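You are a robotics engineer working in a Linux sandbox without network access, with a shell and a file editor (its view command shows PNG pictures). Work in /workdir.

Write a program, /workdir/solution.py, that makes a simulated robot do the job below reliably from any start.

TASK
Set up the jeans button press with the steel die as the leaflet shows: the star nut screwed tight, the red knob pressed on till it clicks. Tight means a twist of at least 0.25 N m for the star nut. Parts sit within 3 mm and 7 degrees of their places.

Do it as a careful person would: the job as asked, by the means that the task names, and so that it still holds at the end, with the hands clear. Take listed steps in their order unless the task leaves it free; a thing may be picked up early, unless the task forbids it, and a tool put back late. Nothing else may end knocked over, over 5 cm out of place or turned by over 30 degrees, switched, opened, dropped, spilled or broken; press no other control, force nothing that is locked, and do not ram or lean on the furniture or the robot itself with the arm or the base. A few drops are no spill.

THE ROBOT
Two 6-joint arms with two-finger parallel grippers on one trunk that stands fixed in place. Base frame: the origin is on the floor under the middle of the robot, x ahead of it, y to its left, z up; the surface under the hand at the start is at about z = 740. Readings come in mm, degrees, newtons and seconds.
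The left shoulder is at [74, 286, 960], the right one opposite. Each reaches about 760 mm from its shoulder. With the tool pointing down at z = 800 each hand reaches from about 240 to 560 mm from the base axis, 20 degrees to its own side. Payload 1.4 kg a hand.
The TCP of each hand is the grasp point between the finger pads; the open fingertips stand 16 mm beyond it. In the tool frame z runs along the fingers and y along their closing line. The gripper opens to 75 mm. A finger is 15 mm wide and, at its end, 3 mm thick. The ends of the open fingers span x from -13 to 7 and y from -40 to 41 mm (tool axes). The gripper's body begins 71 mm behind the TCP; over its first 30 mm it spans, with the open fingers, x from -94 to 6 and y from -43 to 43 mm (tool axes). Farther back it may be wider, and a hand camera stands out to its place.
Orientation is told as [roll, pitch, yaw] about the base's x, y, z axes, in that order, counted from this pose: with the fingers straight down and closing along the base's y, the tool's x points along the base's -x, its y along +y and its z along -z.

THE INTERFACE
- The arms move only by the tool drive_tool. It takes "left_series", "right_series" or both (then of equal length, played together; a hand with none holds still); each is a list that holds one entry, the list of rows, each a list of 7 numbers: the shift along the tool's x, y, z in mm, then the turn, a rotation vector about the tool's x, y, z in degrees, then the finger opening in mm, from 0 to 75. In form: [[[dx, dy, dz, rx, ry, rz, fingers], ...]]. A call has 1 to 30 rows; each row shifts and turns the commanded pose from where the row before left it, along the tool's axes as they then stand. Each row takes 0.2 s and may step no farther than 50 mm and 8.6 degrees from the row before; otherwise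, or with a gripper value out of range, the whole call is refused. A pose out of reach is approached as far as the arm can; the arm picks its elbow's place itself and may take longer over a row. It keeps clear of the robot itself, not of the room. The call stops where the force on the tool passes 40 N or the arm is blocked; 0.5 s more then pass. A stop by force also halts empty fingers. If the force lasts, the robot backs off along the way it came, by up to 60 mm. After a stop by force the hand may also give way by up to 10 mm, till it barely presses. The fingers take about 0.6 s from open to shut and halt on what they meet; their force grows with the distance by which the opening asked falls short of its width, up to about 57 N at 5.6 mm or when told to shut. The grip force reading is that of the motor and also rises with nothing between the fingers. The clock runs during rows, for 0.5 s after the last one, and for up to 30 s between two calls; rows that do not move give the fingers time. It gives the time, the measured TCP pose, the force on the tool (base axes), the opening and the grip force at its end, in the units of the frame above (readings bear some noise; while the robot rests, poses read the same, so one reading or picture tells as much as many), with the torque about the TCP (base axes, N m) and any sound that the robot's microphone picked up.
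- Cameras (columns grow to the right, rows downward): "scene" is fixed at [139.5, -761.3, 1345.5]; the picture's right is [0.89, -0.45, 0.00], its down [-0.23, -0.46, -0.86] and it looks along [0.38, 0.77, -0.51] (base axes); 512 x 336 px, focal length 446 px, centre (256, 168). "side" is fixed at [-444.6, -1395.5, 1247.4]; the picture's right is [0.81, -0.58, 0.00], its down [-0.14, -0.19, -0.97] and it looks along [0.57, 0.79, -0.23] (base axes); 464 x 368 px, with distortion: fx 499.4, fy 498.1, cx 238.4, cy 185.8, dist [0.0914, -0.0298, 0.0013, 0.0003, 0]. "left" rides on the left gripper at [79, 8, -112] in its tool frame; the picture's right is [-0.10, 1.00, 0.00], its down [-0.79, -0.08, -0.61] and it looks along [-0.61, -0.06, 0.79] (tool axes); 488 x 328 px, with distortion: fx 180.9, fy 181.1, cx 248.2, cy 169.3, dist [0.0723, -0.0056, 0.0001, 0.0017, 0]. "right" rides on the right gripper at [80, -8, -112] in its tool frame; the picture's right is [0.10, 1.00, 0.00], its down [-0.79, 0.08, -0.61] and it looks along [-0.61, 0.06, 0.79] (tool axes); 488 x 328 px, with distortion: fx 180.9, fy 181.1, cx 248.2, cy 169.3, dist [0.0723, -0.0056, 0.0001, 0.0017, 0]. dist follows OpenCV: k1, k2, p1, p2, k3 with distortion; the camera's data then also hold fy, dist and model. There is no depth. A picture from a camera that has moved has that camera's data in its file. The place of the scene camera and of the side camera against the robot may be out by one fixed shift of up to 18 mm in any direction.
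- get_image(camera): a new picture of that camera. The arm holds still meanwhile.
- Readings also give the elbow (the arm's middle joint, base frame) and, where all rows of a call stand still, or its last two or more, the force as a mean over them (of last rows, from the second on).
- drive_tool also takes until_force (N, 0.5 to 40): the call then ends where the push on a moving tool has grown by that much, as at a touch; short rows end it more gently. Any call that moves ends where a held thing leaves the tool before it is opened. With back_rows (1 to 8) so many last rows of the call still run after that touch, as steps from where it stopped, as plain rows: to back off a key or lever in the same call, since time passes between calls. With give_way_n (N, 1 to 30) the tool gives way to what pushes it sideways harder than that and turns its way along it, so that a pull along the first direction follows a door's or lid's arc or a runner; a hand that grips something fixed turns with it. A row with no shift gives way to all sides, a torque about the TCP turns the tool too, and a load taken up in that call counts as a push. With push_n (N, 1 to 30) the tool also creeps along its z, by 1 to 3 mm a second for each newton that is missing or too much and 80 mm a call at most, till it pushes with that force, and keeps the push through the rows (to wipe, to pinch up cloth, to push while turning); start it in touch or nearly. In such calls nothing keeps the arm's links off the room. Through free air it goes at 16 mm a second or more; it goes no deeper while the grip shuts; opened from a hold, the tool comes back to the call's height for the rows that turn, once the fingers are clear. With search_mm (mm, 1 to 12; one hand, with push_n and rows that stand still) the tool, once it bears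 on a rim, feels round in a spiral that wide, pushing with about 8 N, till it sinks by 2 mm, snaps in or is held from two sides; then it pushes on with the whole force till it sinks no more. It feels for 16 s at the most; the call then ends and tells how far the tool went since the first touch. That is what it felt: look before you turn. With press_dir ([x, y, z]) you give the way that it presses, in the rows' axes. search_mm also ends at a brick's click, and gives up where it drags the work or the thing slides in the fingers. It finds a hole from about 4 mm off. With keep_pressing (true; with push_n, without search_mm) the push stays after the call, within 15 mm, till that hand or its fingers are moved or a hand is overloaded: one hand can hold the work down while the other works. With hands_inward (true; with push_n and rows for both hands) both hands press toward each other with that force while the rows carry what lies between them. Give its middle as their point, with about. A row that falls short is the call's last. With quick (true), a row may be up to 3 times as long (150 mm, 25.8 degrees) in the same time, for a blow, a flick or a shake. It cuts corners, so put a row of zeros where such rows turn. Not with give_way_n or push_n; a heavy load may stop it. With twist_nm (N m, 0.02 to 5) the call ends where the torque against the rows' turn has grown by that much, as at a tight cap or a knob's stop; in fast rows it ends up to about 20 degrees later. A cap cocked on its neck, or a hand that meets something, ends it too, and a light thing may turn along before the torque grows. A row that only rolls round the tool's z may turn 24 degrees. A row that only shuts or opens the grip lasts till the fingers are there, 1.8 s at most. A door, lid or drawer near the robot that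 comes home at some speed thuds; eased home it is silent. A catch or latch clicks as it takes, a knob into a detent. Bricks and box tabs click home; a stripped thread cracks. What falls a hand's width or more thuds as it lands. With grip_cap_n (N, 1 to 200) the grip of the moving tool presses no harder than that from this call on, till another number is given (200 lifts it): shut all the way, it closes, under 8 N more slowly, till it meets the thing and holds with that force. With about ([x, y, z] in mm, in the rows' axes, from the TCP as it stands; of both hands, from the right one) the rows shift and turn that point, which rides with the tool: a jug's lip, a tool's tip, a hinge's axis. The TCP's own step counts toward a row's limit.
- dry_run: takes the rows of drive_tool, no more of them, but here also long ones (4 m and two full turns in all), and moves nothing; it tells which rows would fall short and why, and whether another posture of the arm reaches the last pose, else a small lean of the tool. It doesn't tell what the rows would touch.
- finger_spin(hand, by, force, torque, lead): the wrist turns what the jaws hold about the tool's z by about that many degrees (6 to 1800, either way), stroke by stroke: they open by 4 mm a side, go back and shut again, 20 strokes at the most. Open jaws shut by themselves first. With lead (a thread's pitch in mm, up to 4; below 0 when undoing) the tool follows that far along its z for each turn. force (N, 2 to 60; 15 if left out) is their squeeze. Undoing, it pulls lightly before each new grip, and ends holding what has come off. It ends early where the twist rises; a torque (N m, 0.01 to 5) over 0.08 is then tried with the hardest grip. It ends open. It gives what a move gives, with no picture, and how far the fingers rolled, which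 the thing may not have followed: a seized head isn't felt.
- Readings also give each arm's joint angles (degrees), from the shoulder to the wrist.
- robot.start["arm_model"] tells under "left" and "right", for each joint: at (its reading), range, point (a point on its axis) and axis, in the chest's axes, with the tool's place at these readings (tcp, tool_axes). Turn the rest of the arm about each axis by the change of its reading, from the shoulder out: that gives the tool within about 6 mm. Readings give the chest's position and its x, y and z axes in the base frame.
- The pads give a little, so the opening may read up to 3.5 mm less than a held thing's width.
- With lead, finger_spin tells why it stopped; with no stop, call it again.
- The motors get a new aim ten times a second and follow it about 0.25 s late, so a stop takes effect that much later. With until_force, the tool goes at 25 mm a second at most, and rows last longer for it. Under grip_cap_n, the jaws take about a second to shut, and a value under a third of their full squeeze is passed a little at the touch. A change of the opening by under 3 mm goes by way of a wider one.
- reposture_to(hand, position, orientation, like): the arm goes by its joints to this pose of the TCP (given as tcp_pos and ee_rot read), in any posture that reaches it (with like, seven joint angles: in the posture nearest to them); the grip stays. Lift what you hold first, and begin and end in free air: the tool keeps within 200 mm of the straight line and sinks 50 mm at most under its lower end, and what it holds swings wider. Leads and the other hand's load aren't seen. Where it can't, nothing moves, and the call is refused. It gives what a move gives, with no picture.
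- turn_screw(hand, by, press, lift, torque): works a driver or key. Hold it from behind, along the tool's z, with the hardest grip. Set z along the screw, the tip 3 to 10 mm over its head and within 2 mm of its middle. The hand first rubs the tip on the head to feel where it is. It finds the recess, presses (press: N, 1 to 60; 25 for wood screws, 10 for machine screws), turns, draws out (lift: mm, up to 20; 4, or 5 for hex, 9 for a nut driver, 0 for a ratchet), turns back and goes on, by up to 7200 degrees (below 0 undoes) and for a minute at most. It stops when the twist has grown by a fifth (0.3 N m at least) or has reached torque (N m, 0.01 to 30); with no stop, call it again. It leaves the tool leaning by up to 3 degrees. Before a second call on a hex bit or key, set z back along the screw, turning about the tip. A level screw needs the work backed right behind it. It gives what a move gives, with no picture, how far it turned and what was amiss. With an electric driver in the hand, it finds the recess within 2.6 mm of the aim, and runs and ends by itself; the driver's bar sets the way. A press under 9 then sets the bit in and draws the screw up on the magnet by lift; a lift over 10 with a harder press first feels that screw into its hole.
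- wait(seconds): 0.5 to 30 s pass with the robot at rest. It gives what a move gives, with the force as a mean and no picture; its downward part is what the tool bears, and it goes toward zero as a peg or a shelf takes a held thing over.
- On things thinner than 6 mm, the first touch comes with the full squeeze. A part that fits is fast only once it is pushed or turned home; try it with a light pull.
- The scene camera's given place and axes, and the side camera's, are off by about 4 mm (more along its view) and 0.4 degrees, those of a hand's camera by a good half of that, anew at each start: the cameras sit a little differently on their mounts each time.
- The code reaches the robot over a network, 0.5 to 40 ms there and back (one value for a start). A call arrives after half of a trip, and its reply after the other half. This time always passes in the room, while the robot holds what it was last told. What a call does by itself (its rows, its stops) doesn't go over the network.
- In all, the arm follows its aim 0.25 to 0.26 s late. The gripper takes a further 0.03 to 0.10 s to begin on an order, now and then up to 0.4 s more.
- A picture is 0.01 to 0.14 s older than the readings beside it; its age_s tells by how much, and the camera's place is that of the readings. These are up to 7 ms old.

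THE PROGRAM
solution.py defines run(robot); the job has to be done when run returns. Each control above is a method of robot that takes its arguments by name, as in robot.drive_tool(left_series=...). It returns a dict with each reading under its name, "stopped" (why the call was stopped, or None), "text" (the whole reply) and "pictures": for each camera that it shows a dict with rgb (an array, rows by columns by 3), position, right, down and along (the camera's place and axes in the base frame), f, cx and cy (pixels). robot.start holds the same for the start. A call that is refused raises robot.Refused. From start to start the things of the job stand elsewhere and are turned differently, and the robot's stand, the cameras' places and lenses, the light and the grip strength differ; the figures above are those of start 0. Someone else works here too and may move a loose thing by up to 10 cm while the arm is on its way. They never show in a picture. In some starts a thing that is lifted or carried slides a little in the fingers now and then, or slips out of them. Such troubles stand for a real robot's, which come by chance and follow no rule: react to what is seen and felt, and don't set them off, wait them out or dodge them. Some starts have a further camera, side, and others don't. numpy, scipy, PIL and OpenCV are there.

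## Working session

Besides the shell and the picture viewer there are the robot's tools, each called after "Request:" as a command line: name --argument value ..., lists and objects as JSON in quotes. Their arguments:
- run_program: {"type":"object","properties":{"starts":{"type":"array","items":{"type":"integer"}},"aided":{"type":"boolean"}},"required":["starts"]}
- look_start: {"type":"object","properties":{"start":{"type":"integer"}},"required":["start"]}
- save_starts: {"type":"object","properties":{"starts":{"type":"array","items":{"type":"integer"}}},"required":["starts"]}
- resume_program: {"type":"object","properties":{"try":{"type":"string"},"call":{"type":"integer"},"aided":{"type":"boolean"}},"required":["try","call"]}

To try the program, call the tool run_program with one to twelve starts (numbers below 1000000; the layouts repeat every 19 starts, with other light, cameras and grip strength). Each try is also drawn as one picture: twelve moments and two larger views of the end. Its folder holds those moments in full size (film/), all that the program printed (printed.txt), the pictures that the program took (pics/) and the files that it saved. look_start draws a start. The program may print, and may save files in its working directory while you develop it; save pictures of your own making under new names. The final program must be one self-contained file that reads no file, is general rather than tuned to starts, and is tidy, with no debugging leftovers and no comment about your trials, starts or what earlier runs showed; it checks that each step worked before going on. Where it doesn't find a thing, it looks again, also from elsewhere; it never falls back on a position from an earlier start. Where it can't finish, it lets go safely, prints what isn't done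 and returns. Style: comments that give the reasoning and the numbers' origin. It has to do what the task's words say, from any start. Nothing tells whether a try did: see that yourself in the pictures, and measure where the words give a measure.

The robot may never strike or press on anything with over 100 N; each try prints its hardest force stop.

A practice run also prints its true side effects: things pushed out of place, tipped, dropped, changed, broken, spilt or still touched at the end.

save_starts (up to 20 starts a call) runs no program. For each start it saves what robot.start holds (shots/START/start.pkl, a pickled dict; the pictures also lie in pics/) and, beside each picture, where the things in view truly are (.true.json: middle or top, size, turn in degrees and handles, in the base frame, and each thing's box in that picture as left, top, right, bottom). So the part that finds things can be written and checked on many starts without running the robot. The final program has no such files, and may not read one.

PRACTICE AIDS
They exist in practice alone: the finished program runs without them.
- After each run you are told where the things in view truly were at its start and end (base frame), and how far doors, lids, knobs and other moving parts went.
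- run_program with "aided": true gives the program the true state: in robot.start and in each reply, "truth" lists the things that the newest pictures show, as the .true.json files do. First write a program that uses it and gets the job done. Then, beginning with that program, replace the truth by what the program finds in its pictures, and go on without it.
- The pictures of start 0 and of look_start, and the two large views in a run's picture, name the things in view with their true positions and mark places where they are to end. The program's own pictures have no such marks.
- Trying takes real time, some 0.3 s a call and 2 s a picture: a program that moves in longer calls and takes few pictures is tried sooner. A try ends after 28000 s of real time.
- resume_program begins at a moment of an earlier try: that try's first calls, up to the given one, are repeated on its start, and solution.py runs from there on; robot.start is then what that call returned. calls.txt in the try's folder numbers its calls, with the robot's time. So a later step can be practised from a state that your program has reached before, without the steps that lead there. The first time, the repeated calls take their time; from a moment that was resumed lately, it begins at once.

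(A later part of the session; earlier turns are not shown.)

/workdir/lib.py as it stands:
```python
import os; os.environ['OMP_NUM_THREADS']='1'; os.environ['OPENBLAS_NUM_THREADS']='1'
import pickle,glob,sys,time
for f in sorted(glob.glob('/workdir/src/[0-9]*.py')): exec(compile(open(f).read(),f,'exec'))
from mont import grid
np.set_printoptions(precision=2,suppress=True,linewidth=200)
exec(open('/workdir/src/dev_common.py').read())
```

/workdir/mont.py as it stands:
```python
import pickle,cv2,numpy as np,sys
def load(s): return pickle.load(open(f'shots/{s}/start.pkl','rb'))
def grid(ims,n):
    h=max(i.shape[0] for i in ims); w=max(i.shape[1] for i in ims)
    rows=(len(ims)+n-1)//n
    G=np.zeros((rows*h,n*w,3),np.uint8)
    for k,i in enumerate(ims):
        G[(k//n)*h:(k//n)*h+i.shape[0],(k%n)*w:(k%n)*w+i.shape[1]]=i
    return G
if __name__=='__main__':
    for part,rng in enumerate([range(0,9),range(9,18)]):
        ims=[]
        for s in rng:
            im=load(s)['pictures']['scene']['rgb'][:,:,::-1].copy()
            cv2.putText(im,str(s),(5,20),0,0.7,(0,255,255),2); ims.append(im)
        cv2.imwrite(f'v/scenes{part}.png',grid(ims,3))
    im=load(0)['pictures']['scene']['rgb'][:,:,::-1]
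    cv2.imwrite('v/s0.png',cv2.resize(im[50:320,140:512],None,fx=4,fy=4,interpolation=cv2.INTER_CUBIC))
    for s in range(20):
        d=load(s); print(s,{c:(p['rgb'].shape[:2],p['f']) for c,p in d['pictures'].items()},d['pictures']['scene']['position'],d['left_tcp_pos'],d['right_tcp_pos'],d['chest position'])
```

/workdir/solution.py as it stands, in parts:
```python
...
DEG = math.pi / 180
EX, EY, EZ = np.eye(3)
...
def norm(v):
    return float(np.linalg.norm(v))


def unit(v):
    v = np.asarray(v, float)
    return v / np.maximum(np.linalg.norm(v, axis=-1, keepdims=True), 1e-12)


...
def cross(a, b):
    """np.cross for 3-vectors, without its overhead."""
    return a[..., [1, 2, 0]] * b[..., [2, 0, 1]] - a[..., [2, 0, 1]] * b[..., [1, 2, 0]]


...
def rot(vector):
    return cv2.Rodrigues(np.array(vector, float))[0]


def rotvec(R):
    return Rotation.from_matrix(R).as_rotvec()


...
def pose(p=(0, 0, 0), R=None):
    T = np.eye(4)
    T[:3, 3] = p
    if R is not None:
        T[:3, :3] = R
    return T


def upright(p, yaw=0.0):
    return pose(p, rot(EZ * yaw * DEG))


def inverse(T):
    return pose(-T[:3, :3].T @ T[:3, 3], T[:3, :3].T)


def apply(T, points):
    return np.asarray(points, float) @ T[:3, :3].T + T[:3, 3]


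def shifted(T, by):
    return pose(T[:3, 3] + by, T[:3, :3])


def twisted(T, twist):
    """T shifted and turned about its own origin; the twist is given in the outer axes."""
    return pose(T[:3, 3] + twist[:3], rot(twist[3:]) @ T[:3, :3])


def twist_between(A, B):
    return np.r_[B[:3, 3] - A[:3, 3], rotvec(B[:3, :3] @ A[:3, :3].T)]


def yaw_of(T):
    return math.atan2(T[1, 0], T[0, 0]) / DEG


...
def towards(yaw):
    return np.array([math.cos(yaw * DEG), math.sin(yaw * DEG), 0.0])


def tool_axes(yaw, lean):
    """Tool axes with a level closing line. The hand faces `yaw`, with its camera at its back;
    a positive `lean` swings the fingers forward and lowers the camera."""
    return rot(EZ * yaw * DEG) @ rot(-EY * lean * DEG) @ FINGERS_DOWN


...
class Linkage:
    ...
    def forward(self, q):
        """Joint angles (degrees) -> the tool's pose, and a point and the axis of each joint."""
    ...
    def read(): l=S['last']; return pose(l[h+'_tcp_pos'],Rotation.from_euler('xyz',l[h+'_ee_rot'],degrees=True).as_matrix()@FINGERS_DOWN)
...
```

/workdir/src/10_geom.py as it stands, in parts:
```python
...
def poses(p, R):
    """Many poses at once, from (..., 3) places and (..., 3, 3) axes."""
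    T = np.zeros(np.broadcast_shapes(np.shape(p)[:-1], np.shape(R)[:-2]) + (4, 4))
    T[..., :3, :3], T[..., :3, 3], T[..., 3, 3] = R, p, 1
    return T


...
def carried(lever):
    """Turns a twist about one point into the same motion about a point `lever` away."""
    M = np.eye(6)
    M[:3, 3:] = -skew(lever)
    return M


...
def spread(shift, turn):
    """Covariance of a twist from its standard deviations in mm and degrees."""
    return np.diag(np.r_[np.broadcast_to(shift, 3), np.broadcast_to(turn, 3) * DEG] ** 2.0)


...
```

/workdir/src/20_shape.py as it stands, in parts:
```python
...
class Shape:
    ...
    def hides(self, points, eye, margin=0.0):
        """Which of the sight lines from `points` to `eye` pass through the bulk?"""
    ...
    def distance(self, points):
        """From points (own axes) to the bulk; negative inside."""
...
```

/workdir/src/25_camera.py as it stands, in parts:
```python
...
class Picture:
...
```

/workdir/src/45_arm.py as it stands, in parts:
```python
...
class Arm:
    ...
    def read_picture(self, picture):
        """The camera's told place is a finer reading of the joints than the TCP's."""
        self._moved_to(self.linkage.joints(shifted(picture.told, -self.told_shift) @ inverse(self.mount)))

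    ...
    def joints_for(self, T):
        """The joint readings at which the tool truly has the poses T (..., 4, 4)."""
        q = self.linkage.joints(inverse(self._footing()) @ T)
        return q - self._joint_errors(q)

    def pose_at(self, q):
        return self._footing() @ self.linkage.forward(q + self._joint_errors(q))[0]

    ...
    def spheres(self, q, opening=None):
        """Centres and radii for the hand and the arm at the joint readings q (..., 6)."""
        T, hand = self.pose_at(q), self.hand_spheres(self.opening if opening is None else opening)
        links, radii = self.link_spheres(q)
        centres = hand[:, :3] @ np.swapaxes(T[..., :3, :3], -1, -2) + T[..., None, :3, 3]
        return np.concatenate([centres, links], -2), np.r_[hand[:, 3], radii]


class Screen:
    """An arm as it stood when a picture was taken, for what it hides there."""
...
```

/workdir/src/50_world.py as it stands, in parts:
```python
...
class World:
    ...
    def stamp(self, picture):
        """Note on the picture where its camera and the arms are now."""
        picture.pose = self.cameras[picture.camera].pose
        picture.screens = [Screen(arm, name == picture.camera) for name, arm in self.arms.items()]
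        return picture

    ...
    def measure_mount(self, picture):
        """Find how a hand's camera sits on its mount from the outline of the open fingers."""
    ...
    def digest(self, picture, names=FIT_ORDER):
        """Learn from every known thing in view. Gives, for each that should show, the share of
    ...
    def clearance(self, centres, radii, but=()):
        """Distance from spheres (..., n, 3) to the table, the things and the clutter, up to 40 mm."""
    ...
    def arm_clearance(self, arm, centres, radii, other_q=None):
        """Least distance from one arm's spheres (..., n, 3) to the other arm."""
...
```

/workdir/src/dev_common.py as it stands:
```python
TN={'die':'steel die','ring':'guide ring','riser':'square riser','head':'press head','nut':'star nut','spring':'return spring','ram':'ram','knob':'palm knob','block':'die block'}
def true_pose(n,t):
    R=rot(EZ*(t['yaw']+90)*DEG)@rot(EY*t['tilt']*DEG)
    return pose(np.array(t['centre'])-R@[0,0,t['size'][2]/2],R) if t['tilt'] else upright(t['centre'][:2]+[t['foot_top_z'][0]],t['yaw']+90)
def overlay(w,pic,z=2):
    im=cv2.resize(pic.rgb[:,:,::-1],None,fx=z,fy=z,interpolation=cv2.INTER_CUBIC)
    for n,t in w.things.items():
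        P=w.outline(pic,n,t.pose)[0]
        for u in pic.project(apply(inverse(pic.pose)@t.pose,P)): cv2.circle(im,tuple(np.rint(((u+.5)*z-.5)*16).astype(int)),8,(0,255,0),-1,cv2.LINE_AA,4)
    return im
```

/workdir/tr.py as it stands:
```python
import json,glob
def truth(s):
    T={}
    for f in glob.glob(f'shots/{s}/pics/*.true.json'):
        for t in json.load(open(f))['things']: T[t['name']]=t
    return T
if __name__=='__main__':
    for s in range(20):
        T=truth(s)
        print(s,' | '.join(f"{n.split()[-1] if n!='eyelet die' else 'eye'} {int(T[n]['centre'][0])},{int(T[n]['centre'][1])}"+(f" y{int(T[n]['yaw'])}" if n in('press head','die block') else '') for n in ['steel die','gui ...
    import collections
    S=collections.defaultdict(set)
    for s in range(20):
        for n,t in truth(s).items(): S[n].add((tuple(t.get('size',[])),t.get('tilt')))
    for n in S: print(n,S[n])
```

```bash
cd /workdir; cat > src/24_handling.py <<'E'
# ----------------------------------------------------------------------------------------------
# Handling: how each part can lie, be held and be fitted.
# ----------------------------------------------------------------------------------------------
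PINCH = np.array([0.0, 0.0, 9.0])       # the point of the pads that holds a part: 6 mm from the tips
ROUND = 24                              # a round part is tried in steps of 15 degrees
LEANS = np.arange(-180, 180, 5)


class Handling:
    """`turns`: how often the part repeats round its axis; `flips`: whether it is the same upside
    down. `grips`: (point, closing line, width, reluctance). `downs`: the sides it can rest on."""

    def __init__(self, name, turns, flips, grips, downs):
        shape = SHAPES[name]
        self.round = turns == ROUND
        same = [upright((0, 0, 0), 360 * k / turns) for k in range(turns)]
        self.symmetries = np.array(same + [T @ pose(EZ * shape.height, rot(EY * math.pi)) for T in same] * flips)
        self.tools, self.widths, self.reluctance = [], [], []
        for point, closing, width, reluctance in grips:
            x = EX if abs(closing[2]) > 0.5 else cross(closing, EZ)
            for lean in LEANS:
                R = np.c_[x, closing, cross(x, closing)] @ tool_axes(0, lean)
                self.tools.append(pose(point - R @ PINCH, R))
                self.widths.append(width)
                self.reluctance.append(reluctance)
        self.tools, self.widths, self.reluctance = map(np.array, (self.tools, self.widths, self.reluctance))
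        self.rests = []         # poses on a surface at z = 0, with the middle over the origin
        for down in unit(downs):
            y = EZ if abs(down[1]) > 0.5 else EY
            R = np.array([cross(y, -down), y, -down])
            self.rests.append(pose([*-(R @ shape.middle)[:2], (shape.points @ down).max()], R))


# Grips leave the fingertips 2 mm or more above whatever the part is set on. The slanting rests
# are those on two rims: the ram on its foot and collar, the nut and knob on hub and edge.
HANDLING = {name: Handling(name, *how) for name, how in {
    "die": (ROUND, False, [(EZ * 21.5, EY, 22, 0), (EZ * 5, EY, 12, 1)], [-EZ, EX, EZ]),
    "ring": (ROUND, True, [(EZ * 12.5, EY, 32, 0)], [-EZ, EX]),
    "riser": (4, True, [(EZ * 37, EY, 32, 0)], [-EZ, EX]),
    "head": (1, False, [(EZ * 14, s * axis, width, 0) for axis, width in ((EY, 36), (EZ, 28)) for s in (1, -1)],
             [-EZ, EZ, EY, -EY, EX, -EX]),
    "nut": (6, False, [(EZ * 15, EY, 38, 0), (EZ * 4, EY, 22, 2)], [-EZ, EZ, (0.65, 0, -0.76)]),
    "spring": (ROUND, True, [(EZ * 21, EY, 18, 0)], [-EZ, EX]),
    "ram": (ROUND, False, [(EZ * 68, EY, 24, 0), (EZ * 48, EY, 12, 2)], [-EZ, (1, 0, -0.097), EZ]),
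    "knob": (ROUND, False, [(EZ * 20, EY, 39, 0)], [-EZ, EZ, (0.88, 0, -0.47)]),
}.items()}

# Where each part belongs, in the leaflet's order: on what, the place there, and how far it slides
# in from where it can first touch.
SEATS = {
    "die": ("base", (0, 0, PLATE_TOP - 12), 12.0),
    "ring": ("base", (0, 0, PLATE_TOP), 13.0),
    "riser": ("base", (POST_X, 0, PLATE_TOP), POST_TOP - PLATE_TOP),
    "head": ("base", (POST_X / 2, 0, 70.5), POST_TOP - 70.5),
    "nut": ("base", (POST_X, 0, 98.5), STUD_TOP - 98.5),
    "spring": ("head", (-POST_X / 2, 0, 20), 8.0),
    "ram": ("head", (-POST_X / 2, 0, -14), 62.0),
    "knob": ("ram", (0, 0, 75.5), 10.0),
}


E
cat > src/60_plan.py <<'E'
# ----------------------------------------------------------------------------------------------
# Planning: grips, viewpoints and ways through the air. Costs are squared shortfalls from a
# comfortable margin, scaled so that 1 is a mild drawback.
# ----------------------------------------------------------------------------------------------
GAP = 16.0          # how much wider than a part the fingers open for it
LIFT = 45.0         # how far a part is raised straight up before it travels
PARKED = np.array([-5.0, -5.0, 100.0, 70.0, 90.0, 0.0])     # drawn in before its own shoulder


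def shortfall(value, comfortable, scale):
    return (np.maximum(comfortable - value, 0) / scale) ** 2


def grip_costs(world, arm, name, T, others):
    """The cost of each (symmetry, grip) on a part at the pose T. The arm must also reach with the
    part at the poses `others`."""
    how = HANDLING[name]
    holds = how.symmetries[:, None] @ how.tools
    tools = T @ holds
    costs = np.full(tools.shape[:2], np.inf)
    usable = (np.abs(tools[..., 2, 1]) < 0.11) & (tools[..., 2, 2] < 0.1)
    slack = np.min([arm.linkage.slack(arm.joints_for(P @ holds[usable])) for P in [T, *others]], 0)
    costs[usable] = np.where(slack > 3, shortfall(slack, 25, 10), np.inf)
    for width in np.unique(how.widths):
        which = np.isfinite(costs) & (how.widths == width)
        if not which.any():
            continue
        q = arm.joints_for(tools[which])
        centres, radii = arm.spheres(q, width + GAP)
        room = world.clearance(centres, radii, but=[name])
        own = SHAPES[name].distance(apply(inverse(T), centres.reshape(-1, 3))).reshape(room.shape) - radii
        tips, body = room[:, :TIP_SPHERES].min(1), room[:, TIP_SPHERES:].min(1)
        lean = np.arccos(-tools[which][:, 2, 2].clip(-1, 1)) / DEG
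        cost = (shortfall(tips, 6, 3) + shortfall(body, 18, 6) + (lean / 40) ** 2
                + ((q[:, 4] - 90) / 50) ** 2 + (q[:, 5] / 100) ** 2)
        costs[which] += np.where((tips > -0.5) & (body > 4) & (own.min(1) > 2), cost, np.inf)
    return costs


def resting_costs(world, arm, name, T):
    return grip_costs(world, arm, name, T, [shifted(T, EZ * LIFT)])


def seat_of(world, name):
    on, place, _ = SEATS[name]
    T = world.things[on].pose
    return upright(apply(T, place), yaw_of(T))


def seating_costs(world, arm, name):
    seat = seat_of(world, name)
    others = [shifted(seat, EZ * (SEATS[name][2] + 20))]
    if name == "nut":       # it must be turned well into its thread before it can be let go
        others += [seat @ upright((0, 0, 0), turn) for turn in (-45, -90)]
    return grip_costs(world, arm, name, seat, others)


def free_spots(world, name, count=8):
    """Spread-out places on the table with room for a part. They lie among the things that stood
    on the table at the start, so the table is there."""
    x, y = np.meshgrid(np.arange(290, 561, 15.0), np.arange(-300, 501, 15.0))
    spots = np.c_[x.ravel(), y.ravel(), np.full(x.size, TABLE_Z)]
    spots = spots[(spots[:, :2] @ world.floor[:, :2].T + world.floor[:, 2]).max(1) < 15]
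    room = np.min([thing.shape.distance(apply(inverse(thing.pose), spots + EZ * 10))
                   for other, thing in world.things.items() if other != name], 0)
    if len(world.clutter):
        room = np.minimum(room, cKDTree(world.clutter).query(spots)[0])
    room -= SHAPES[name].reach
    chosen = []
    for i in np.argsort(-room):
        if room[i] > 20 and len(chosen) < count and all(norm(spots[i] - spot) > 70 for spot in chosen):
            chosen.append(spots[i])
    return chosen


class Transfer:
    """One hand takes a part with one grip to its seat or, to grip it anew, to a `stop`."""

    def __init__(self, name, arm, grip, stop):
        self.name, self.arm, self.grip, self.stop = name, arm, grip, stop
        self.width = HANDLING[name].widths[grip]


def plan_transfer(world, name):
    """The first leg of the cheapest way to bring a part to its seat, with up to four stops on
    the table to turn it over or change hands."""
    arms, how = list(world.arms.values()), HANDLING[name]

    def best(costs_for):
        return np.concatenate([costs_for(arm).min(0) + how.reluctance / 2 for arm in arms])

    def transfer(choice, stop=None):
        return Transfer(name, arms[choice // len(how.tools)], choice % len(how.tools), stop)

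    here = best(lambda arm: resting_costs(world, arm, name, world.things[name].pose))
    onward = best(lambda arm: seating_costs(world, arm, name))
    direct = here + onward
    note("plan", name, direct.min())  #dev
    if direct.min() < 14:
        return transfer(direct.argmin())
    stops = [upright(spot, yaw) @ rest for spot in free_spots(world, name) for rest in how.rests
             for yaw in ([0] if how.round and abs(rest[2, 2]) > 0.99 else range(0, 360, 30))]
    costs = np.array([best(lambda arm: resting_costs(world, arm, name, T)) for T in stops])
    if stops:
        for _ in range(4):
            left = (costs + onward).min(1) + 8      # what remains from each stop, and its own risk
            onward = np.minimum(onward, (costs + left[:, None]).min(0))
        total = here + costs + left[:, None]
        note("plan with stops", total.min())  #dev
        if total.min() < direct.min():
            stop, choice = np.unravel_index(total.argmin(), total.shape)
            return transfer(choice, stops[stop])
    if np.isfinite(direct.min()):
        return transfer(direct.argmin())
    raise Stuck(f"no hand can bring the {name} to its place")


def viewpoints(world, arm, target, distances, slopes):
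    """Joint readings from which an arm's camera sees a point past its own fingers, well clear of
    everything; with the camera's places and the postures' costs."""
    axes, sights = [], []
    for bearing in range(0, 360, 15):
        for slope in slopes:
            # The clear part of the picture lies 0 to 25 degrees in front of the tool's z.
            for aside, ahead in ((0, 12), (0, 24), (-35, 20), (35, 20)):
                axes.append(tool_axes(bearing + aside, 90 - slope - ahead))
                sights.append(towards(bearing) * math.cos(slope * DEG) - EZ * math.sin(slope * DEG))
    eyes = (target - np.multiply.outer(distances, sights)).reshape(-1, 3)
    axes = np.tile(axes, (len(distances), 1, 1))
    q = arm.joints_for(poses(eyes - axes @ arm.mount[:3, 3], axes))
    slack = arm.linkage.slack(q)
    keep = (slack > 5) & (q[:, 0] > -25) & (q[:, 0] < 65)       # off the room's walls and the trunk
    q, eyes, slack = q[keep], eyes[keep], slack[keep]
    centres, radii = arm.spheres(q)
    keep = world.clearance(centres, radii).min(1) > 25
    keep &= (centres[..., 2] - radii).min(1) > TABLE_Z + 100     # above any part that has been moved
    keep &= (centres[:, :-5, 0] - radii[:-5]).min(1) > 110       # the hand stays in front of the trunk
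    keep[keep] = world.arm_clearance(arm, centres[keep], radii) > 40
    cost = shortfall(slack, 15, 15) + ((q[:, 4] - 90) / 120) ** 2 + np.abs(q - arm.q).max(1) / 400
    return q[keep], eyes[keep], cost[keep]


def densified(path, step):
    """A joint path with points no more than `step` degrees apart."""
    legs = [np.linspace(a, b, int(np.abs(b - a).max() / step) + 2)[1:] for a, b in zip(path, path[1:])]
    return np.concatenate([path[:1], *legs])


def route(world, arm, goal):
    """A joint path to `goal` that keeps the arm and its load off everything, or None."""
    held = arm.held
    load = apply(held.local, held.shape.points[::len(held.shape.points) // 50]) if held else np.zeros((0, 3))
    ends = [arm.pose_at(q) for q in (arm.q, goal)]

    def raised(T, height, drawn):
        out = (T[:3, 3] - arm.linkage.foot) * [1, 1, 0]
        rise = max(height - T[2, 3], 0)
        q = arm.joints_for(shifted(T, EZ * rise - unit(out) * min(0.5 * rise + drawn, max(norm(out) - 260, 0))))
        low = np.maximum(arm.linkage.limits[:, 0] + 3, [-999, -999, 28, -999, -999, -999])
        return q.clip(low, arm.linkage.limits[:, 1] - 3)

    def is_clear(path):
        q = densified(path, 2.0)
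        T = arm.pose_at(q)
        centres, radii = arm.spheres(q)
        centres = np.concatenate([centres, load @ np.swapaxes(T[:, :3, :3], 1, 2) + T[:, None, :3, 3]], 1)
        radii = np.r_[radii, np.ones(len(load))]
        gone = np.r_[0, np.linalg.norm(np.diff(T[:, :3, 3], axis=0), axis=1).cumsum()]
        for room, wanted in ((world.clearance(centres, radii, [held.name] if held else []).min(1), 20),
                             (world.arm_clearance(arm, centres, radii), 30)):
            # Near its ends the path can be no clearer than the ends themselves.
            if (room + 2 < np.minimum(wanted, np.minimum(room[0] + gone / 8, room[-1] + (gone[-1] - gone) / 8))).any():
                return False
        return True

    near = norm((ends[0] - ends[1])[:2, 3]) < 60
    if near and is_clear([arm.q, goal]):
        return [goal]
    # Longer ways lead over the tallest loose part, wherever someone may have put it.
    cruise = TABLE_Z + 125 + (held.shape.height if held else 0)
    for extra, drawn in ((0, 0), (40, 0), (80, 0), (130, 0), (80, 80), (190, 0), (130, 160), (240, 160)):
        path = [arm.q, *(raised(T, cruise + extra, drawn) for T in ends), goal]
        if is_clear(path):
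            return path[1:]
    return None


E
cat > src/70_motion.py <<'E'
# ----------------------------------------------------------------------------------------------
# Moving and looking
# ----------------------------------------------------------------------------------------------
class Driver:
    def __init__(self, robot, world):
        self.robot, self.world = robot, world
        self.heard = ""

    def call(self, arm, rows, **options):
        """Runs rows. Gives the reply, and whether they ran to their end."""
        reply = self.robot.drive_tool(**{arm.name + "_series": [np.asarray(rows, float).tolist()]}, **options)
        for each in self.world.arms.values():
            each.read(reply)
        self.reply = reply
        whole = not reply["stopped"] and "out of reach" not in reply["text"]
        if not whole or "push_n" in options:
            arm.aim = arm.q.copy()
        return whole

    def follow(self, arm, path, pace=35.0, turn=7.5, still=0, **options):
        """Leads the aim through joint readings, at up to `pace` mm and `turn` degrees a row."""
        q = densified([arm.aim, *path], 0.5)
        T = arm.linkage.forward(q)[0]
        steps = np.linalg.norm(np.diff(T[:, :3, 3], axis=0), axis=1) / pace
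        turns = np.linalg.norm(np.diff(T[:, :3, :3], axis=0), axis=(1, 2)) / math.sqrt(2) / (turn * DEG)
        gone = np.r_[0, np.maximum(steps, turns).cumsum()]
        # The first and last rows of a long move are half as long, to start and stop softly.
        marks = (np.r_[np.linspace(0.5, gone[-1] - 0.5, math.ceil(gone[-1])), gone[-1]] if gone[-1] > 2
                 else np.linspace(0, gone[-1], max(1, math.ceil(gone[-1])) + 1)[1:])
        aims = np.array([np.interp(np.r_[0, marks, [gone[-1]] * still], gone, joint) for joint in q.T]).T
        T = arm.linkage.forward(aims)[0]
        moves = [inverse(a) @ b for a, b in zip(T, T[1:])]
        rows = [[*move[:3, 3], *rotvec(move[:3, :3]) / DEG, arm.jaws] for move in moves]
        for first in range(0, len(rows), 30):
            arm.aim = aims[min(first + 30, len(rows))]
            if not self.call(arm, np.round(rows[first:first + 30], 4), **options):
                return False
        return True

    def nudge(self, arm, twist, **options):
        """Moves the aim along a straight line by a twist (or a plain shift) in the room's axes."""
        twist, T = np.pad(np.asarray(twist, float), (0, 6 - len(twist))), arm.pose_at(arm.aim)
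        count = int(max(norm(twist[:3]) / 8, norm(twist[3:]) / (3 * DEG))) + 1
        q = arm.joints_for(np.array([twisted(T, twist * k / count) for k in range(count + 1)]))
        return self.follow(arm, list(q[1:] - q[0] + arm.aim), **options)

    def settle(self, arm, T, within, tries=6):
        """The joints stick, so the aim is moved by what is missing until the tool is at T."""
        for _ in range(tries):
            miss = twist_between(arm.pose, T)
            if norm(miss[:3]) < within and norm(miss[3:]) < 1.2 * DEG:
                break
            self.nudge(arm, miss * (1.0 if norm(miss[:3]) > 5 else 0.9), pace=15)

    def set_jaws(self, arm, opening):
        if opening != arm.jaws:
            arm.jaws = opening
            self.call(arm, [[0, 0, 0, 0, 0, 0, opening]])

    def travel(self, arm, goal):
        """Through free air to the joint readings `goal`; the other arm makes way if it must."""
        if np.abs(goal - arm.q).max() < 1.5:
            return
        path, other = route(self.world, arm, goal), self.world.other(arm)
        if path is None and other.held is None and goal is not PARKED:
            self.travel(other, PARKED)
            path = route(self.world, arm, goal)
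        if path is None:
            raise Stuck(f"the {arm.name} arm has no free way")
        if np.abs(arm.aim - arm.q).max() > 2:       # more than friction explains: the aim was lost
            note("aim lost", arm.aim - arm.q)  #dev
            arm.aim = arm.q.copy()
        self.follow(arm, path, pace=28.0 if arm.held else 40.0)

    def shoot(self, camera):
        picture = Picture(camera, self.robot.get_image(camera=camera)["pictures"][camera])
        if camera in self.world.arms:
            self.world.arms[camera].read_picture(picture)
        return self.world.stamp(picture)

    def look(self, camera, names=FIT_ORDER):
        """Takes a picture and learns from it. Gives the share of each outline that was found."""
        picture = self.shoot(camera)
        shares = self.world.digest(picture, names)
        looked(self.world, picture, shares)  #dev
        return shares


E
cat > src/05_errors.py <<'E'
class Stuck(Exception):
    """A step cannot be done the way it was planned."""


class Lost(Stuck):
    """A part is not where it was thought to be, on the table or in the fingers."""


E
cat > src/dev_run.py <<'E'
import pickle,os,time
np.set_printoptions(precision=2,suppress=True,linewidth=200)
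DEV={'log':[],'n':0,'truth':{}}
def fmt(a): return round(float(a),2) if isinstance(a,(float,np.floating)) else a
def note(*a): print(f"[{DEV['n']}]",*map(fmt,a))
def looked(w,pic,shares):
    os.makedirs('ov',exist_ok=True); cv2.imwrite(f"ov/{DEV['n']:03d}_{pic.camera}.jpg",overlay(w,pic))
    note('  look',pic.camera,' '.join(f'{k}:{v:.2f}' for k,v in shares.items()))
def truth_of(n):
    t=DEV['truth'].get(TN[n]); return t and (t['centre'],t['yaw'],t['tilt'],t['foot_top_z'],DEV['n']-t['n'])
KNOWN=('time_s','left_','right_','chest','truth','left joints allow','right joints allow')
class Spy:
    def __init__(s,r): s.r=r; s.start=r.start; s.Refused=r.Refused; s.keep('start',{},r.start)
    def keep(s,name,kw,l):
        DEV['log'].append({**l,'call':name,'kw':kw})
        for t in l.get('truth',[]): DEV['truth'][t['name']]={**t,'n':DEV['n']}
    def __getattr__(s,name):
        def f(**kw):
            l=getattr(s.r,name)(**kw); DEV['n']+=1; s.keep(name,kw,l)
            if name!='get_image':
                x=[t for t in l['text'].split('\n') if not t.startswith(KNOWN)]
                if x or l['stopped']: note('  TEXT',l['stopped'],'|',' / '.join(x))
            return l
        return f
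_run=run
def run(robot):
    t0=time.process_time()
    try: _run(Spy(robot))
    finally:
        pickle.dump(DEV['log'],open('log.pkl','wb')); print('cpu',round(time.process_time()-t0),'calls',DEV['n'])
E
cat > build.py <<'E'
import glob,sys,re
src=''.join(open(f).read() for f in sorted(glob.glob('/workdir/src/[0-9]*.py')))
if 'final' in sys.argv:
    src=''.join(l for l in src.splitlines(True) if not l.rstrip().endswith('#dev')).rstrip()+'\n'
else:
    src+=open('/workdir/src/dev_common.py').read()
    for f in sys.argv[1:]: src+=open(f'/workdir/src/{f}.py').read()
    src+=open('/workdir/src/dev_run.py').read()
open('/workdir/solution.py','w').write(src); compile(src,'solution.py','exec'); print(len(src.splitlines()),'lines')
E
cat >> lib.py <<'E'
def note(*a): print(*[round(float(x),2) if isinstance(x,float) else x for x in a])
def looked(*a): pass
E
cat > t3.py <<'E'
from lib import *
from tr import truth
cal=pickle.load(open('cal2.pkl','rb'))
for f in cal:
    s=int(f.split('start')[1].split('/')[0]); b=true_pose('block',truth(s)['die block']); r=inverse(b)@cal[f][0]['base']; print(s,cal[f][0]['base'][:3,3],yaw_of(cal[f][0]['base']),r[:3,3],yaw_of(r))
E
python3 t3.py; python3 tr.py | head -20
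```

```text
0 die 489,-72 | ring 391,-61 | riser 575,102 | head 358,78 y-141 | nut 317,-236 | spring 346,-170 | ram 455,-171 | knob 316,-66 | block 506,-196 y-84 [740.0, 766.0]
1 die 499,414 | ring 575,388 | riser 395,539 | head 251,413 y93 | nut 316,253 | spring 439,75 | ram 414,159 | knob 411,459 | block 527,223 y-45 [740.0, 766.0]
2 die 466,104 | ring 334,-19 | riser 628,-60 | head 444,265 y30 | nut 592,191 | spring 290,-216 | ram 468,-196 | knob 544,-207 | block 480,-115 y-90 [740.0, 766.0]
3 die 438,-113 | ring 407,96 | riser 633,68 | head 443,213 y49 | nut 323,-125 | spring 378,-239 | ram 523,122 | knob 370,-2 | block 480,-165 y-90 [740.0, 766.0]
4 die 511,288 | ring 278,128 | riser 311,455 | head 217,202 y92 | nut 249,353 | spring 388,433 | ram 395,187 | knob 340,87 | block 456,152 y-45 [740.0, 766.0]
5 die 356,-110 | ring 324,65 | riser 493,106 | head 570,212 y40 | nut 354,178 | spring 598,-88 | ram 549,-246 | knob 392,-244 | block 480,-165 y-90 [740.0, 766.0]
6 die 303,197 | ring 506,270 | riser 624,216 | head 396,278 y22 | nut 301,290 | spring 494,350 | ram 575,-114 | knob 609,54 | block 480,-15 y-90 [740.0, 766.0]
7 die 424,-100 | ring 647,62 | riser 499,169 | head 422,88 y-117 | nut 438,195 | spring 308,59 | ram 314,-109 | knob 374,-35 | block 480,-165 y-90 [740.0, 766.0]
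8 die 469,-226 | ring 477,110 | riser 448,186 | head 367,-43 y-178 | nut 345,-191 | spring 299,-38 | ram 422,-239 | knob 476,-92 | block 480,-165 y-90 [740.0, 766.0]
9 die 496,-121 | ring 353,-84 | riser 484,188 | head 387,181 y-146 | nut 378,-2 | spring 461,80 | ram 592,62 | knob 286,-104 | block 480,-165 y-90 [740.0, 766.0]
10 die 473,76 | ring 327,309 | riser 424,213 | head 564,216 y112 | nut 503,335 | spring 636,290 | ram 333,-113 | knob 496,6 | block 480,-65 y-90 [760.0, 786.0]
11 die 452,-31 | ring 519,-249 | riser 504,113 | head 415,178 y-79 | nut 333,71 | spring 432,69 | ram 594,70 | knob 310,-53 | block 430,-165 y-90 [760.0, 786.0]
12 die 579,-50 | ring 308,30 | riser 470,211 | head 440,103 y-5 | nut 283,-134 | spring 548,-178 | ram 315,-245 | knob 529,-271 | block 430,-165 y-90 [736.0, 766.0]
13 die 514,-95 | ring 571,-184 | riser 552,166 | head 406,127 y-160 | nut 377,22 | spring 319,-177 | ram 433,-237 | knob 544,88 | block 447,-134 y-96 [740.0, 766.0]
14 die 339,-128 | ring 557,-21 | riser 397,210 | head 411,127 y-111 | nut 270,27 | spring 511,149 | ram 353,-188 | knob 245,-119 | block 436,-103 y-92 [740.0, 766.0]
15 die 555,172 | ring 453,284 | riser 610,51 | head 339,-7 y111 | nut 560,239 | spring 551,-178 | ram 416,-198 | knob 402,160 | block 480,-115 y-90 [740.0, 766.0]
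16 die 593,-47 | ring 308,-3 | riser 489,84 | head 363,100 y-52 | nut 441,203 | spring 280,-54 | ram 492,-248 | knob 280,-131 | block 430,-165 y-90 [740.0, 766.0]
17 die 477,98 | ring 334,132 | riser 544,297 | head 496,190 y-169 | nut 308,-63 | spring 359,23 | ram 584,-17 | knob 311,-181 | block 480,-115 y-90 [740.0, 766.0]
18 die 595,-148 | ring 582,54 | riser 500,184 | head 363,140 y-18 | nut 574,153 | spring 462,118 | ram 530,-239 | knob 319,-173 | block 480,-165 y-90 [740.0, 766.0]
19 die 489,-72 | ring 391,-61 | riser 575,102 | head 358,78 y-141 | nut 317,-236 | spring 346,-170 | ram 455,-171 | knob 316,-66 | block 506,-196 y-84 [740.0, 766.0]Traceback (most recent call last):
  File "/workdir/t3.py", line 5, in <module>
    s=int(f.split('start')[1].split('/')[0]); b=true_pose('block',truth(s)['die block']); r=inverse(b)@cal[f][0]['base']; print(s,cal[f][0]['base'][:3,3],yaw_of(cal[f][0]['base']),r[:3,3],yaw_of(r))
          ~~~~~~~~~~~~~~~~^^^
IndexError: list index out of range
```

```bash
cd /workdir; sed -i 's/^for f in cal:/for f in [k for k in cal if "start" in k]:/' t3.py; python3 t3.py
```

```text
0 [464.82 -19.94 740.  ] 0.05238469939119239 [-22.56 179.4    0.  ] -5.947615300608808
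12 [415.04 -20.33 740.  ] 0.009809330699194221 [-14.96 144.67   0.  ] 0.009809330699194221
13 [464.93 -20.1  740.  ] 0.005606488157883801 [  5.93 115.15   0.  ] 6.005606488157885
14 [414.88  30.29 740.  ] -0.05340190057935105 [-25.76 132.47   0.  ] 1.9465980994206489
17 [465.11  30.22 740.  ] 0.020723889829138278 [-14.89 145.22   0.  ] 0.020723889829138278
5 [465.15 -20.03 740.  ] 0.006814401832369682 [-14.85 144.97   0.  ] 0.006814401832369682
```

```bash
cd /workdir; cat > src/80_ops.py <<'E'
# ----------------------------------------------------------------------------------------------
# Taking and fitting
# ----------------------------------------------------------------------------------------------
class Fitter:
    def __init__(self, driver):
        self.driver, self.world = driver, driver.world

    def watch(self, arm, target):
        """Bring the other arm's camera to see a point across the working hand's own view."""
        world, other = self.world, self.world.other(arm)
        q, eyes, cost = viewpoints(world, other, target, (170, 210, 260, 330, 420), (25, 40, 55))
        if len(q):
            sights = unit(target - eyes)
            across = np.abs(cross(sights, unit((target - arm.camera.pose[:3, 3]) * [1, 1, 0])))
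            cost += (np.linalg.norm(target - eyes, axis=1) / 150 / np.linalg.norm(across, axis=1).clip(0.1)) ** 2
            screen = Screen(arm, False)
            probes = target + np.r_[np.eye(3), -np.eye(3)] * 10
            for i in np.argsort(cost)[:40]:
                cost[i] += 6 * screen.hides(probes, eyes[i]).mean() - 6
            self.driver.travel(other, q[cost.argmin()])
            note("watch", norm(target - eyes[cost.argmin()]), sights[cost.argmin()], cost.min() + 6)  #dev

    def take(self, transfer):
        world, driver, arm = self.world, self.driver, transfer.arm
        thing, how = world.things[transfer.name], HANDLING[transfer.name]
        costs = resting_costs(world, arm, thing.name, thing.pose)[:, transfer.grip]
        hold = how.symmetries[costs.argmin()] @ how.tools[transfer.grip]
        if world.arm_clearance(arm, *arm.spheres(arm.joints_for(thing.pose @ hold))) < 60:
            driver.travel(world.other(arm), PARKED)
        driver.travel(arm, arm.joints_for(shifted(thing.pose @ hold, EZ * LIFT)))
        driver.look(arm.name)
        driver.set_jaws(arm, transfer.width + GAP)
        driver.settle(arm, shifted(thing.pose @ hold, EZ * 25), 3.0)
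        driver.look(arm.name)
        driver.settle(arm, thing.pose @ hold, 1.5)
        driver.look(arm.name)
        driver.settle(arm, thing.pose @ hold, 1.5)
        note("grasp miss", twist_between(arm.pose, thing.pose @ hold)[:3], arm.name, LEANS[transfer.grip % len(LEANS)], arm.q)  #dev
        before = inverse(arm.pose) @ thing.pose
        driver.set_jaws(arm, 0.0)
        note("opening", arm.opening, driver.reply[arm.name + "_grip_force"])  #dev
        # The pads centre the part and turn its closing line onto theirs.
        pinch = apply(before @ hold, PINCH)
        turn = rot(cross((before @ hold)[:3, 1], EY))
        local = pose(pinch * [1, 0, 1] - turn @ pinch, turn) @ before
        lever = carried(local[:3, 3] - PINCH)
        sway = 2.0 if thing.name == "knob" else 0.3
        thing.put(local, lever @ spread([1.0, 0.15, 1.0], [sway, 1.5, sway]) @ lever.T, arm)
        arm.held = thing
        driver.nudge(arm, EZ * LIFT, pace=15, still=3)
        note("force", arm.force, arm.opening)  #dev
        driver.look(arm.name)
        note("in hand", world.belief.x[thing.where] * [1, 1, 1, 57, 57, 57])  #dev

    def miss(self, thing, height, keep_yaw):
        seat, T = shifted(seat_of(self.world, thing.name), EZ * height), thing.pose
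        return twist_between(T, seat @ upright((0, 0, 0), keep_yaw))

    def hover(self, transfer):
        world, driver, arm = self.world, self.driver, transfer.arm
        thing, how = arm.held, HANDLING[transfer.name]
        name, stroke = thing.name, SEATS[thing.name][2]
        # Rename the part's sides so that it is bound for its seat as that stands.
        costs = seating_costs(world, arm, name)[:, transfer.grip]
        wanted = inverse(how.symmetries[costs.argmin()] @ how.tools[transfer.grip])
        same = min(how.symmetries, key=lambda S: norm((thing.local @ S - wanted)[:3, :3]))
        lever = carried((thing.local @ same - thing.local)[:3, 3])
        thing.put(thing.local @ same, lever @ world.belief.P[thing.where, thing.where] @ lever.T, arm)

        def tool_at(height):
            return shifted(seat_of(world, name), EZ * height) @ inverse(thing.local)

        over = stroke + (STUD_TOP - POST_TOP) * (name in ("riser", "head"))
        other = world.other(arm)
        if min(world.arm_clearance(arm, *arm.spheres(arm.joints_for(tool_at(h)))) for h in (0, over + 14)) < 35:
            driver.travel(other, PARKED)
        driver.travel(arm, arm.joints_for(tool_at(over + 14)))
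        self.watch(arm, apply(seat_of(world, name), EZ * (stroke + 8)))
        for height, within in ((over + 9, 2.5), (stroke + 4, 1.0), (stroke + 3, 0.6)):
            driver.look(arm.name)
            driver.look(other.name)
            note("in hand", world.belief.x[thing.where] * [1, 1, 1, 57, 57, 57], self.miss(thing, stroke, 0) * [1, 1, 1, 57, 57, 57])  #dev
            note("   ", thing.middle, truth_of(name))  #dev
            driver.settle(arm, tool_at(height), within)
        return tool_at

    def insert(self, transfer):
        world, driver, arm = self.world, self.driver, transfer.arm
        thing = arm.held
        name, stroke = thing.name, SEATS[thing.name][2]
        self.hover(transfer)
        driver.nudge(arm, EZ * 0, still=3)
        free = arm.force.copy()
        for _ in range(40):
            miss = self.miss(thing, 0, 0)
            push = arm.force - free
            note("down", miss * [1, 1, 1, 57, 57, 57], "F", push, "lag", (arm.pose_at(arm.aim) - arm.pose_at(arm.q))[:3, 3])  #dev
            if push[2] > 7:
                if -miss[2] < 3 or name == "nut":
                    break
                down = arm.pose_at(arm.aim)[:3, :3].T @ -EZ
                driver.call(arm, [[0, 0, 0, 0, 0, 0, 0]] * 3, push_n=8, search_mm=5, press_dir=down.tolist())
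                note("search", self.miss(thing, 0, 0) * [1, 1, 1, 57, 57, 57], arm.force - free)  #dev
                if self.miss(thing, 0, 0)[2] - miss[2] < 1.5:
                    break
            inside = stroke + miss[2] > 6
            step = min(12, max(3, -miss[2])) if inside else 3
            driver.nudge(arm, np.r_[miss[:2] * (0.0 if inside else 0.8), -step], pace=6, still=3)
        driver.look(arm.name)
        driver.look(world.other(arm).name)
        note("seated", self.miss(thing, 0, 0) * [1, 1, 1, 57, 57, 57], truth_of(name))  #dev

    def let_go(self, arm, width):
        world, driver, thing = self.world, self.driver, arm.held
        driver.follow(arm, [arm.q])
        driver.set_jaws(arm, width + GAP)
        thing.put(thing.pose, spread(1.5, 2), None)
        arm.held = None
        driver.nudge(arm, EZ * 35, pace=15)
        driver.look(arm.name)
        driver.look(world.other(arm).name)
        note("left", self.miss(thing, 0, 0) * [1, 1, 1, 57, 57, 57], truth_of(thing.name))  #dev


E
cat > src/90_run.py <<'E'
def run(robot):
    pass
E
cat > src/x1.py <<'E'
def truth_world(start):
    w=World(start); T={t['name']:t for t in start['truth']}; rng=np.random.default_rng(0)
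    tp={n:true_pose(n,T[m]) for n,m in TN.items() if m in T}
    special={(506,-196):(465,-20),(447,-134):(465,-20),(436,-103):(415,30)}.get(tuple(map(int,T['die block']['centre'][:2])))
    tp['base']=upright([*special,740]) if special else tp['block']@pose([-15,145,0])
    for n in tp: w.place(n,twisted(tp[n],rng.normal(size=6)*[1,1,0,0,0,.01]),spread([2,2,.05],[.02,.02,1.5]))
    w.floor=ConvexHull([t.pose[:2,3] for t in w.things.values()]).equations
    for h in w.arms: w.measure_mount(Picture(h,start['pictures'][h]))
    return w
def survey(d):
    w=d.world; b=w.things['base'].middle
    for arm in w.arms.values(): d.travel(arm,PARKED)
    d.look('scene')
    for arm in w.arms.values():
        done=[]
        for k in range(5):
            q,eyes,cost=viewpoints(w,arm,b,(320,) if k<2 else (240,280),(40,55,70))
            if not len(q): continue
            for e in done: cost+=3*np.exp(-np.linalg.norm(q-e,axis=1)/50)
            done.append(q[cost.argmin()]); d.travel(arm,done[-1]); d.look(arm.name)
        d.travel(arm,PARKED)
def run(robot):
    w=truth_world(robot.start); d=Driver(robot,w); f=Fitter(d); survey(d)
    for name in SEATS:
        if name=='nut': continue
        note('=====',name)
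        t=plan_transfer(w,name); f.take(t); f.insert(t); f.let_go(t.arm,t.width)
E
cat > t4.py <<'E'
from lib import *
from tr import truth
exec(open('src/x1.py').read())
def note(*a): OUT.append(a[-1])
for s in range(19):
    st=pickle.load(open(f'shots/{s}/start.pkl','rb')); st['truth']=list(truth(s).values()); w=truth_world(st); t0=time.time(); o=[]
    for n in SEATS:
        OUT=[]
        try:
            t=plan_transfer(w,n); o.append(f"{n} {t.arm.name[0]}{LEANS[t.grip%72]} {OUT[-1]:.0f}"+('*' if t.stop is not None else ''))
        except Stuck: o.append(n+' FAIL')
        w.place(n,seat_of(w,n),spread(1,1))
    print(s,' | '.join(o),round(time.time()-t0,1))
E
python3 t4.py
```

```text
plan die 7.06Traceback (most recent call last):
  File "/workdir/t4.py", line 10, in <module>
    t=plan_transfer(w,n); o.append(f"{n} {t.arm.name[0]}{LEANS[t.grip%72]} {OUT[-1]:.0f}"+('*' if t.stop is not None else ''))
                                                                            ~~~^^^^
IndexError: list index out of range
```

```bash
cd /workdir; sed -i "s/^from lib import \*/exec(open('lib.py').read())/" t4.py; python3 t4.py
```

```text
0 die r25 7 | ring r5 1 | riser l35 2 | head l25 2 | nut l45 4 | spring r15 1 | ram r20 1 | knob r20 1 1.2
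1 die l0 2 | ring l15 1 | riser l10 1 | head l-5 9* | nut l5 0 | spring l0 0 | ram l10 0 | knob l5 0 1.4
2 die l5 2 | ring l5 1 | riser r40 3 | head l-5 10* | nut l40 2 | spring r20 1 | ram r25 1 | knob r25 1 4.2
3 die r0 2 | ring l15 1 | riser l45 4 | head l5 10* | nut r40 3 | spring r15 1 | ram l25 1 | knob r20 1 2.1
4 die l5 2 | ring l5 0 | riser l0 0 | head l-20 10 | nut l0 0 | spring l0 0 | ram l10 0 | knob l5 0 1.2
5 die r0 2 | ring r5 1 | riser l35 2 | head l15 10* | nut r40 3 | spring r30 2 | ram r20 1 | knob r20 1 3.2
6 die l0 2 | ring l0 1 | riser l30 1 | head l10 6 | nut l20 1 | spring l10 0 | ram r40 2 | knob l40 3 0.8
7 die r0 2 | ring l40 5 | riser l35 2 | head l30 2 | nut r40 3 | spring r15 1 | ram r20 1 | knob r20 1 1.0
8 die r0 2 | ring l15 1 | riser l35 2 | head l25 2 | nut r40 3 | spring r15 1 | ram r20 1 | knob r35 2 1.0
9 die r-170 41* | ring r5 1 | riser l35 2 | head l25 2 | nut l45 4 | spring l20 1 | ram l30 1 | knob r20 1 3.1
10 die l0 2 | ring l0 0 | riser l25 1 | head l15 11* | nut l30 2 | spring l30 2 | ram l20 1 | knob l20 2 4.8
11 die l-5 4 | ring r5 1 | riser l25 2 | head l15 1 | nut r25 1 | spring r15 1 | ram l30 1 | knob r15 0 1.2
12 die r-65 24* | ring r0 0 | riser l25 2 | head r25 1 | nut r25 1 | spring r10 0 | ram r20 1 | knob r15 0 3.9
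13 die r20 6 | ring r15 1 | riser l35 2 | head l25 2 | nut r40 3 | spring r15 1 | ram r20 1 | knob l25 1 0.9
14 die r5 2 | ring r25 3 | riser l20 1 | head l10 0 | nut l20 1 | spring l10 0 | ram r20 1 | knob l15 0 1.1
15 die l15 3 | ring l5 1 | riser FAIL | head l15 8 | nut l40 2 | spring r20 1 | ram r25 1 | knob l20 1 1.7
16 die r30 5 | ring r0 0 | riser r30 2 | head r15 0 | nut l30 2 | spring r10 0 | ram r20 1 | knob r15 0 1.0
17 die l5 2 | ring l5 1 | riser l30 2 | head l20 1 | nut l40 3 | spring l15 1 | ram r45 4 | knob l20 1 0.9
18 die r25 4 | ring l25 3 | riser l35 2 | head r20 1 | nut l45 3 | spring l20 1 | ram r20 1 | knob r20 1 0.8
```

```bash
cd /workdir; python3 build.py x1
```

```text
1475 lines
```

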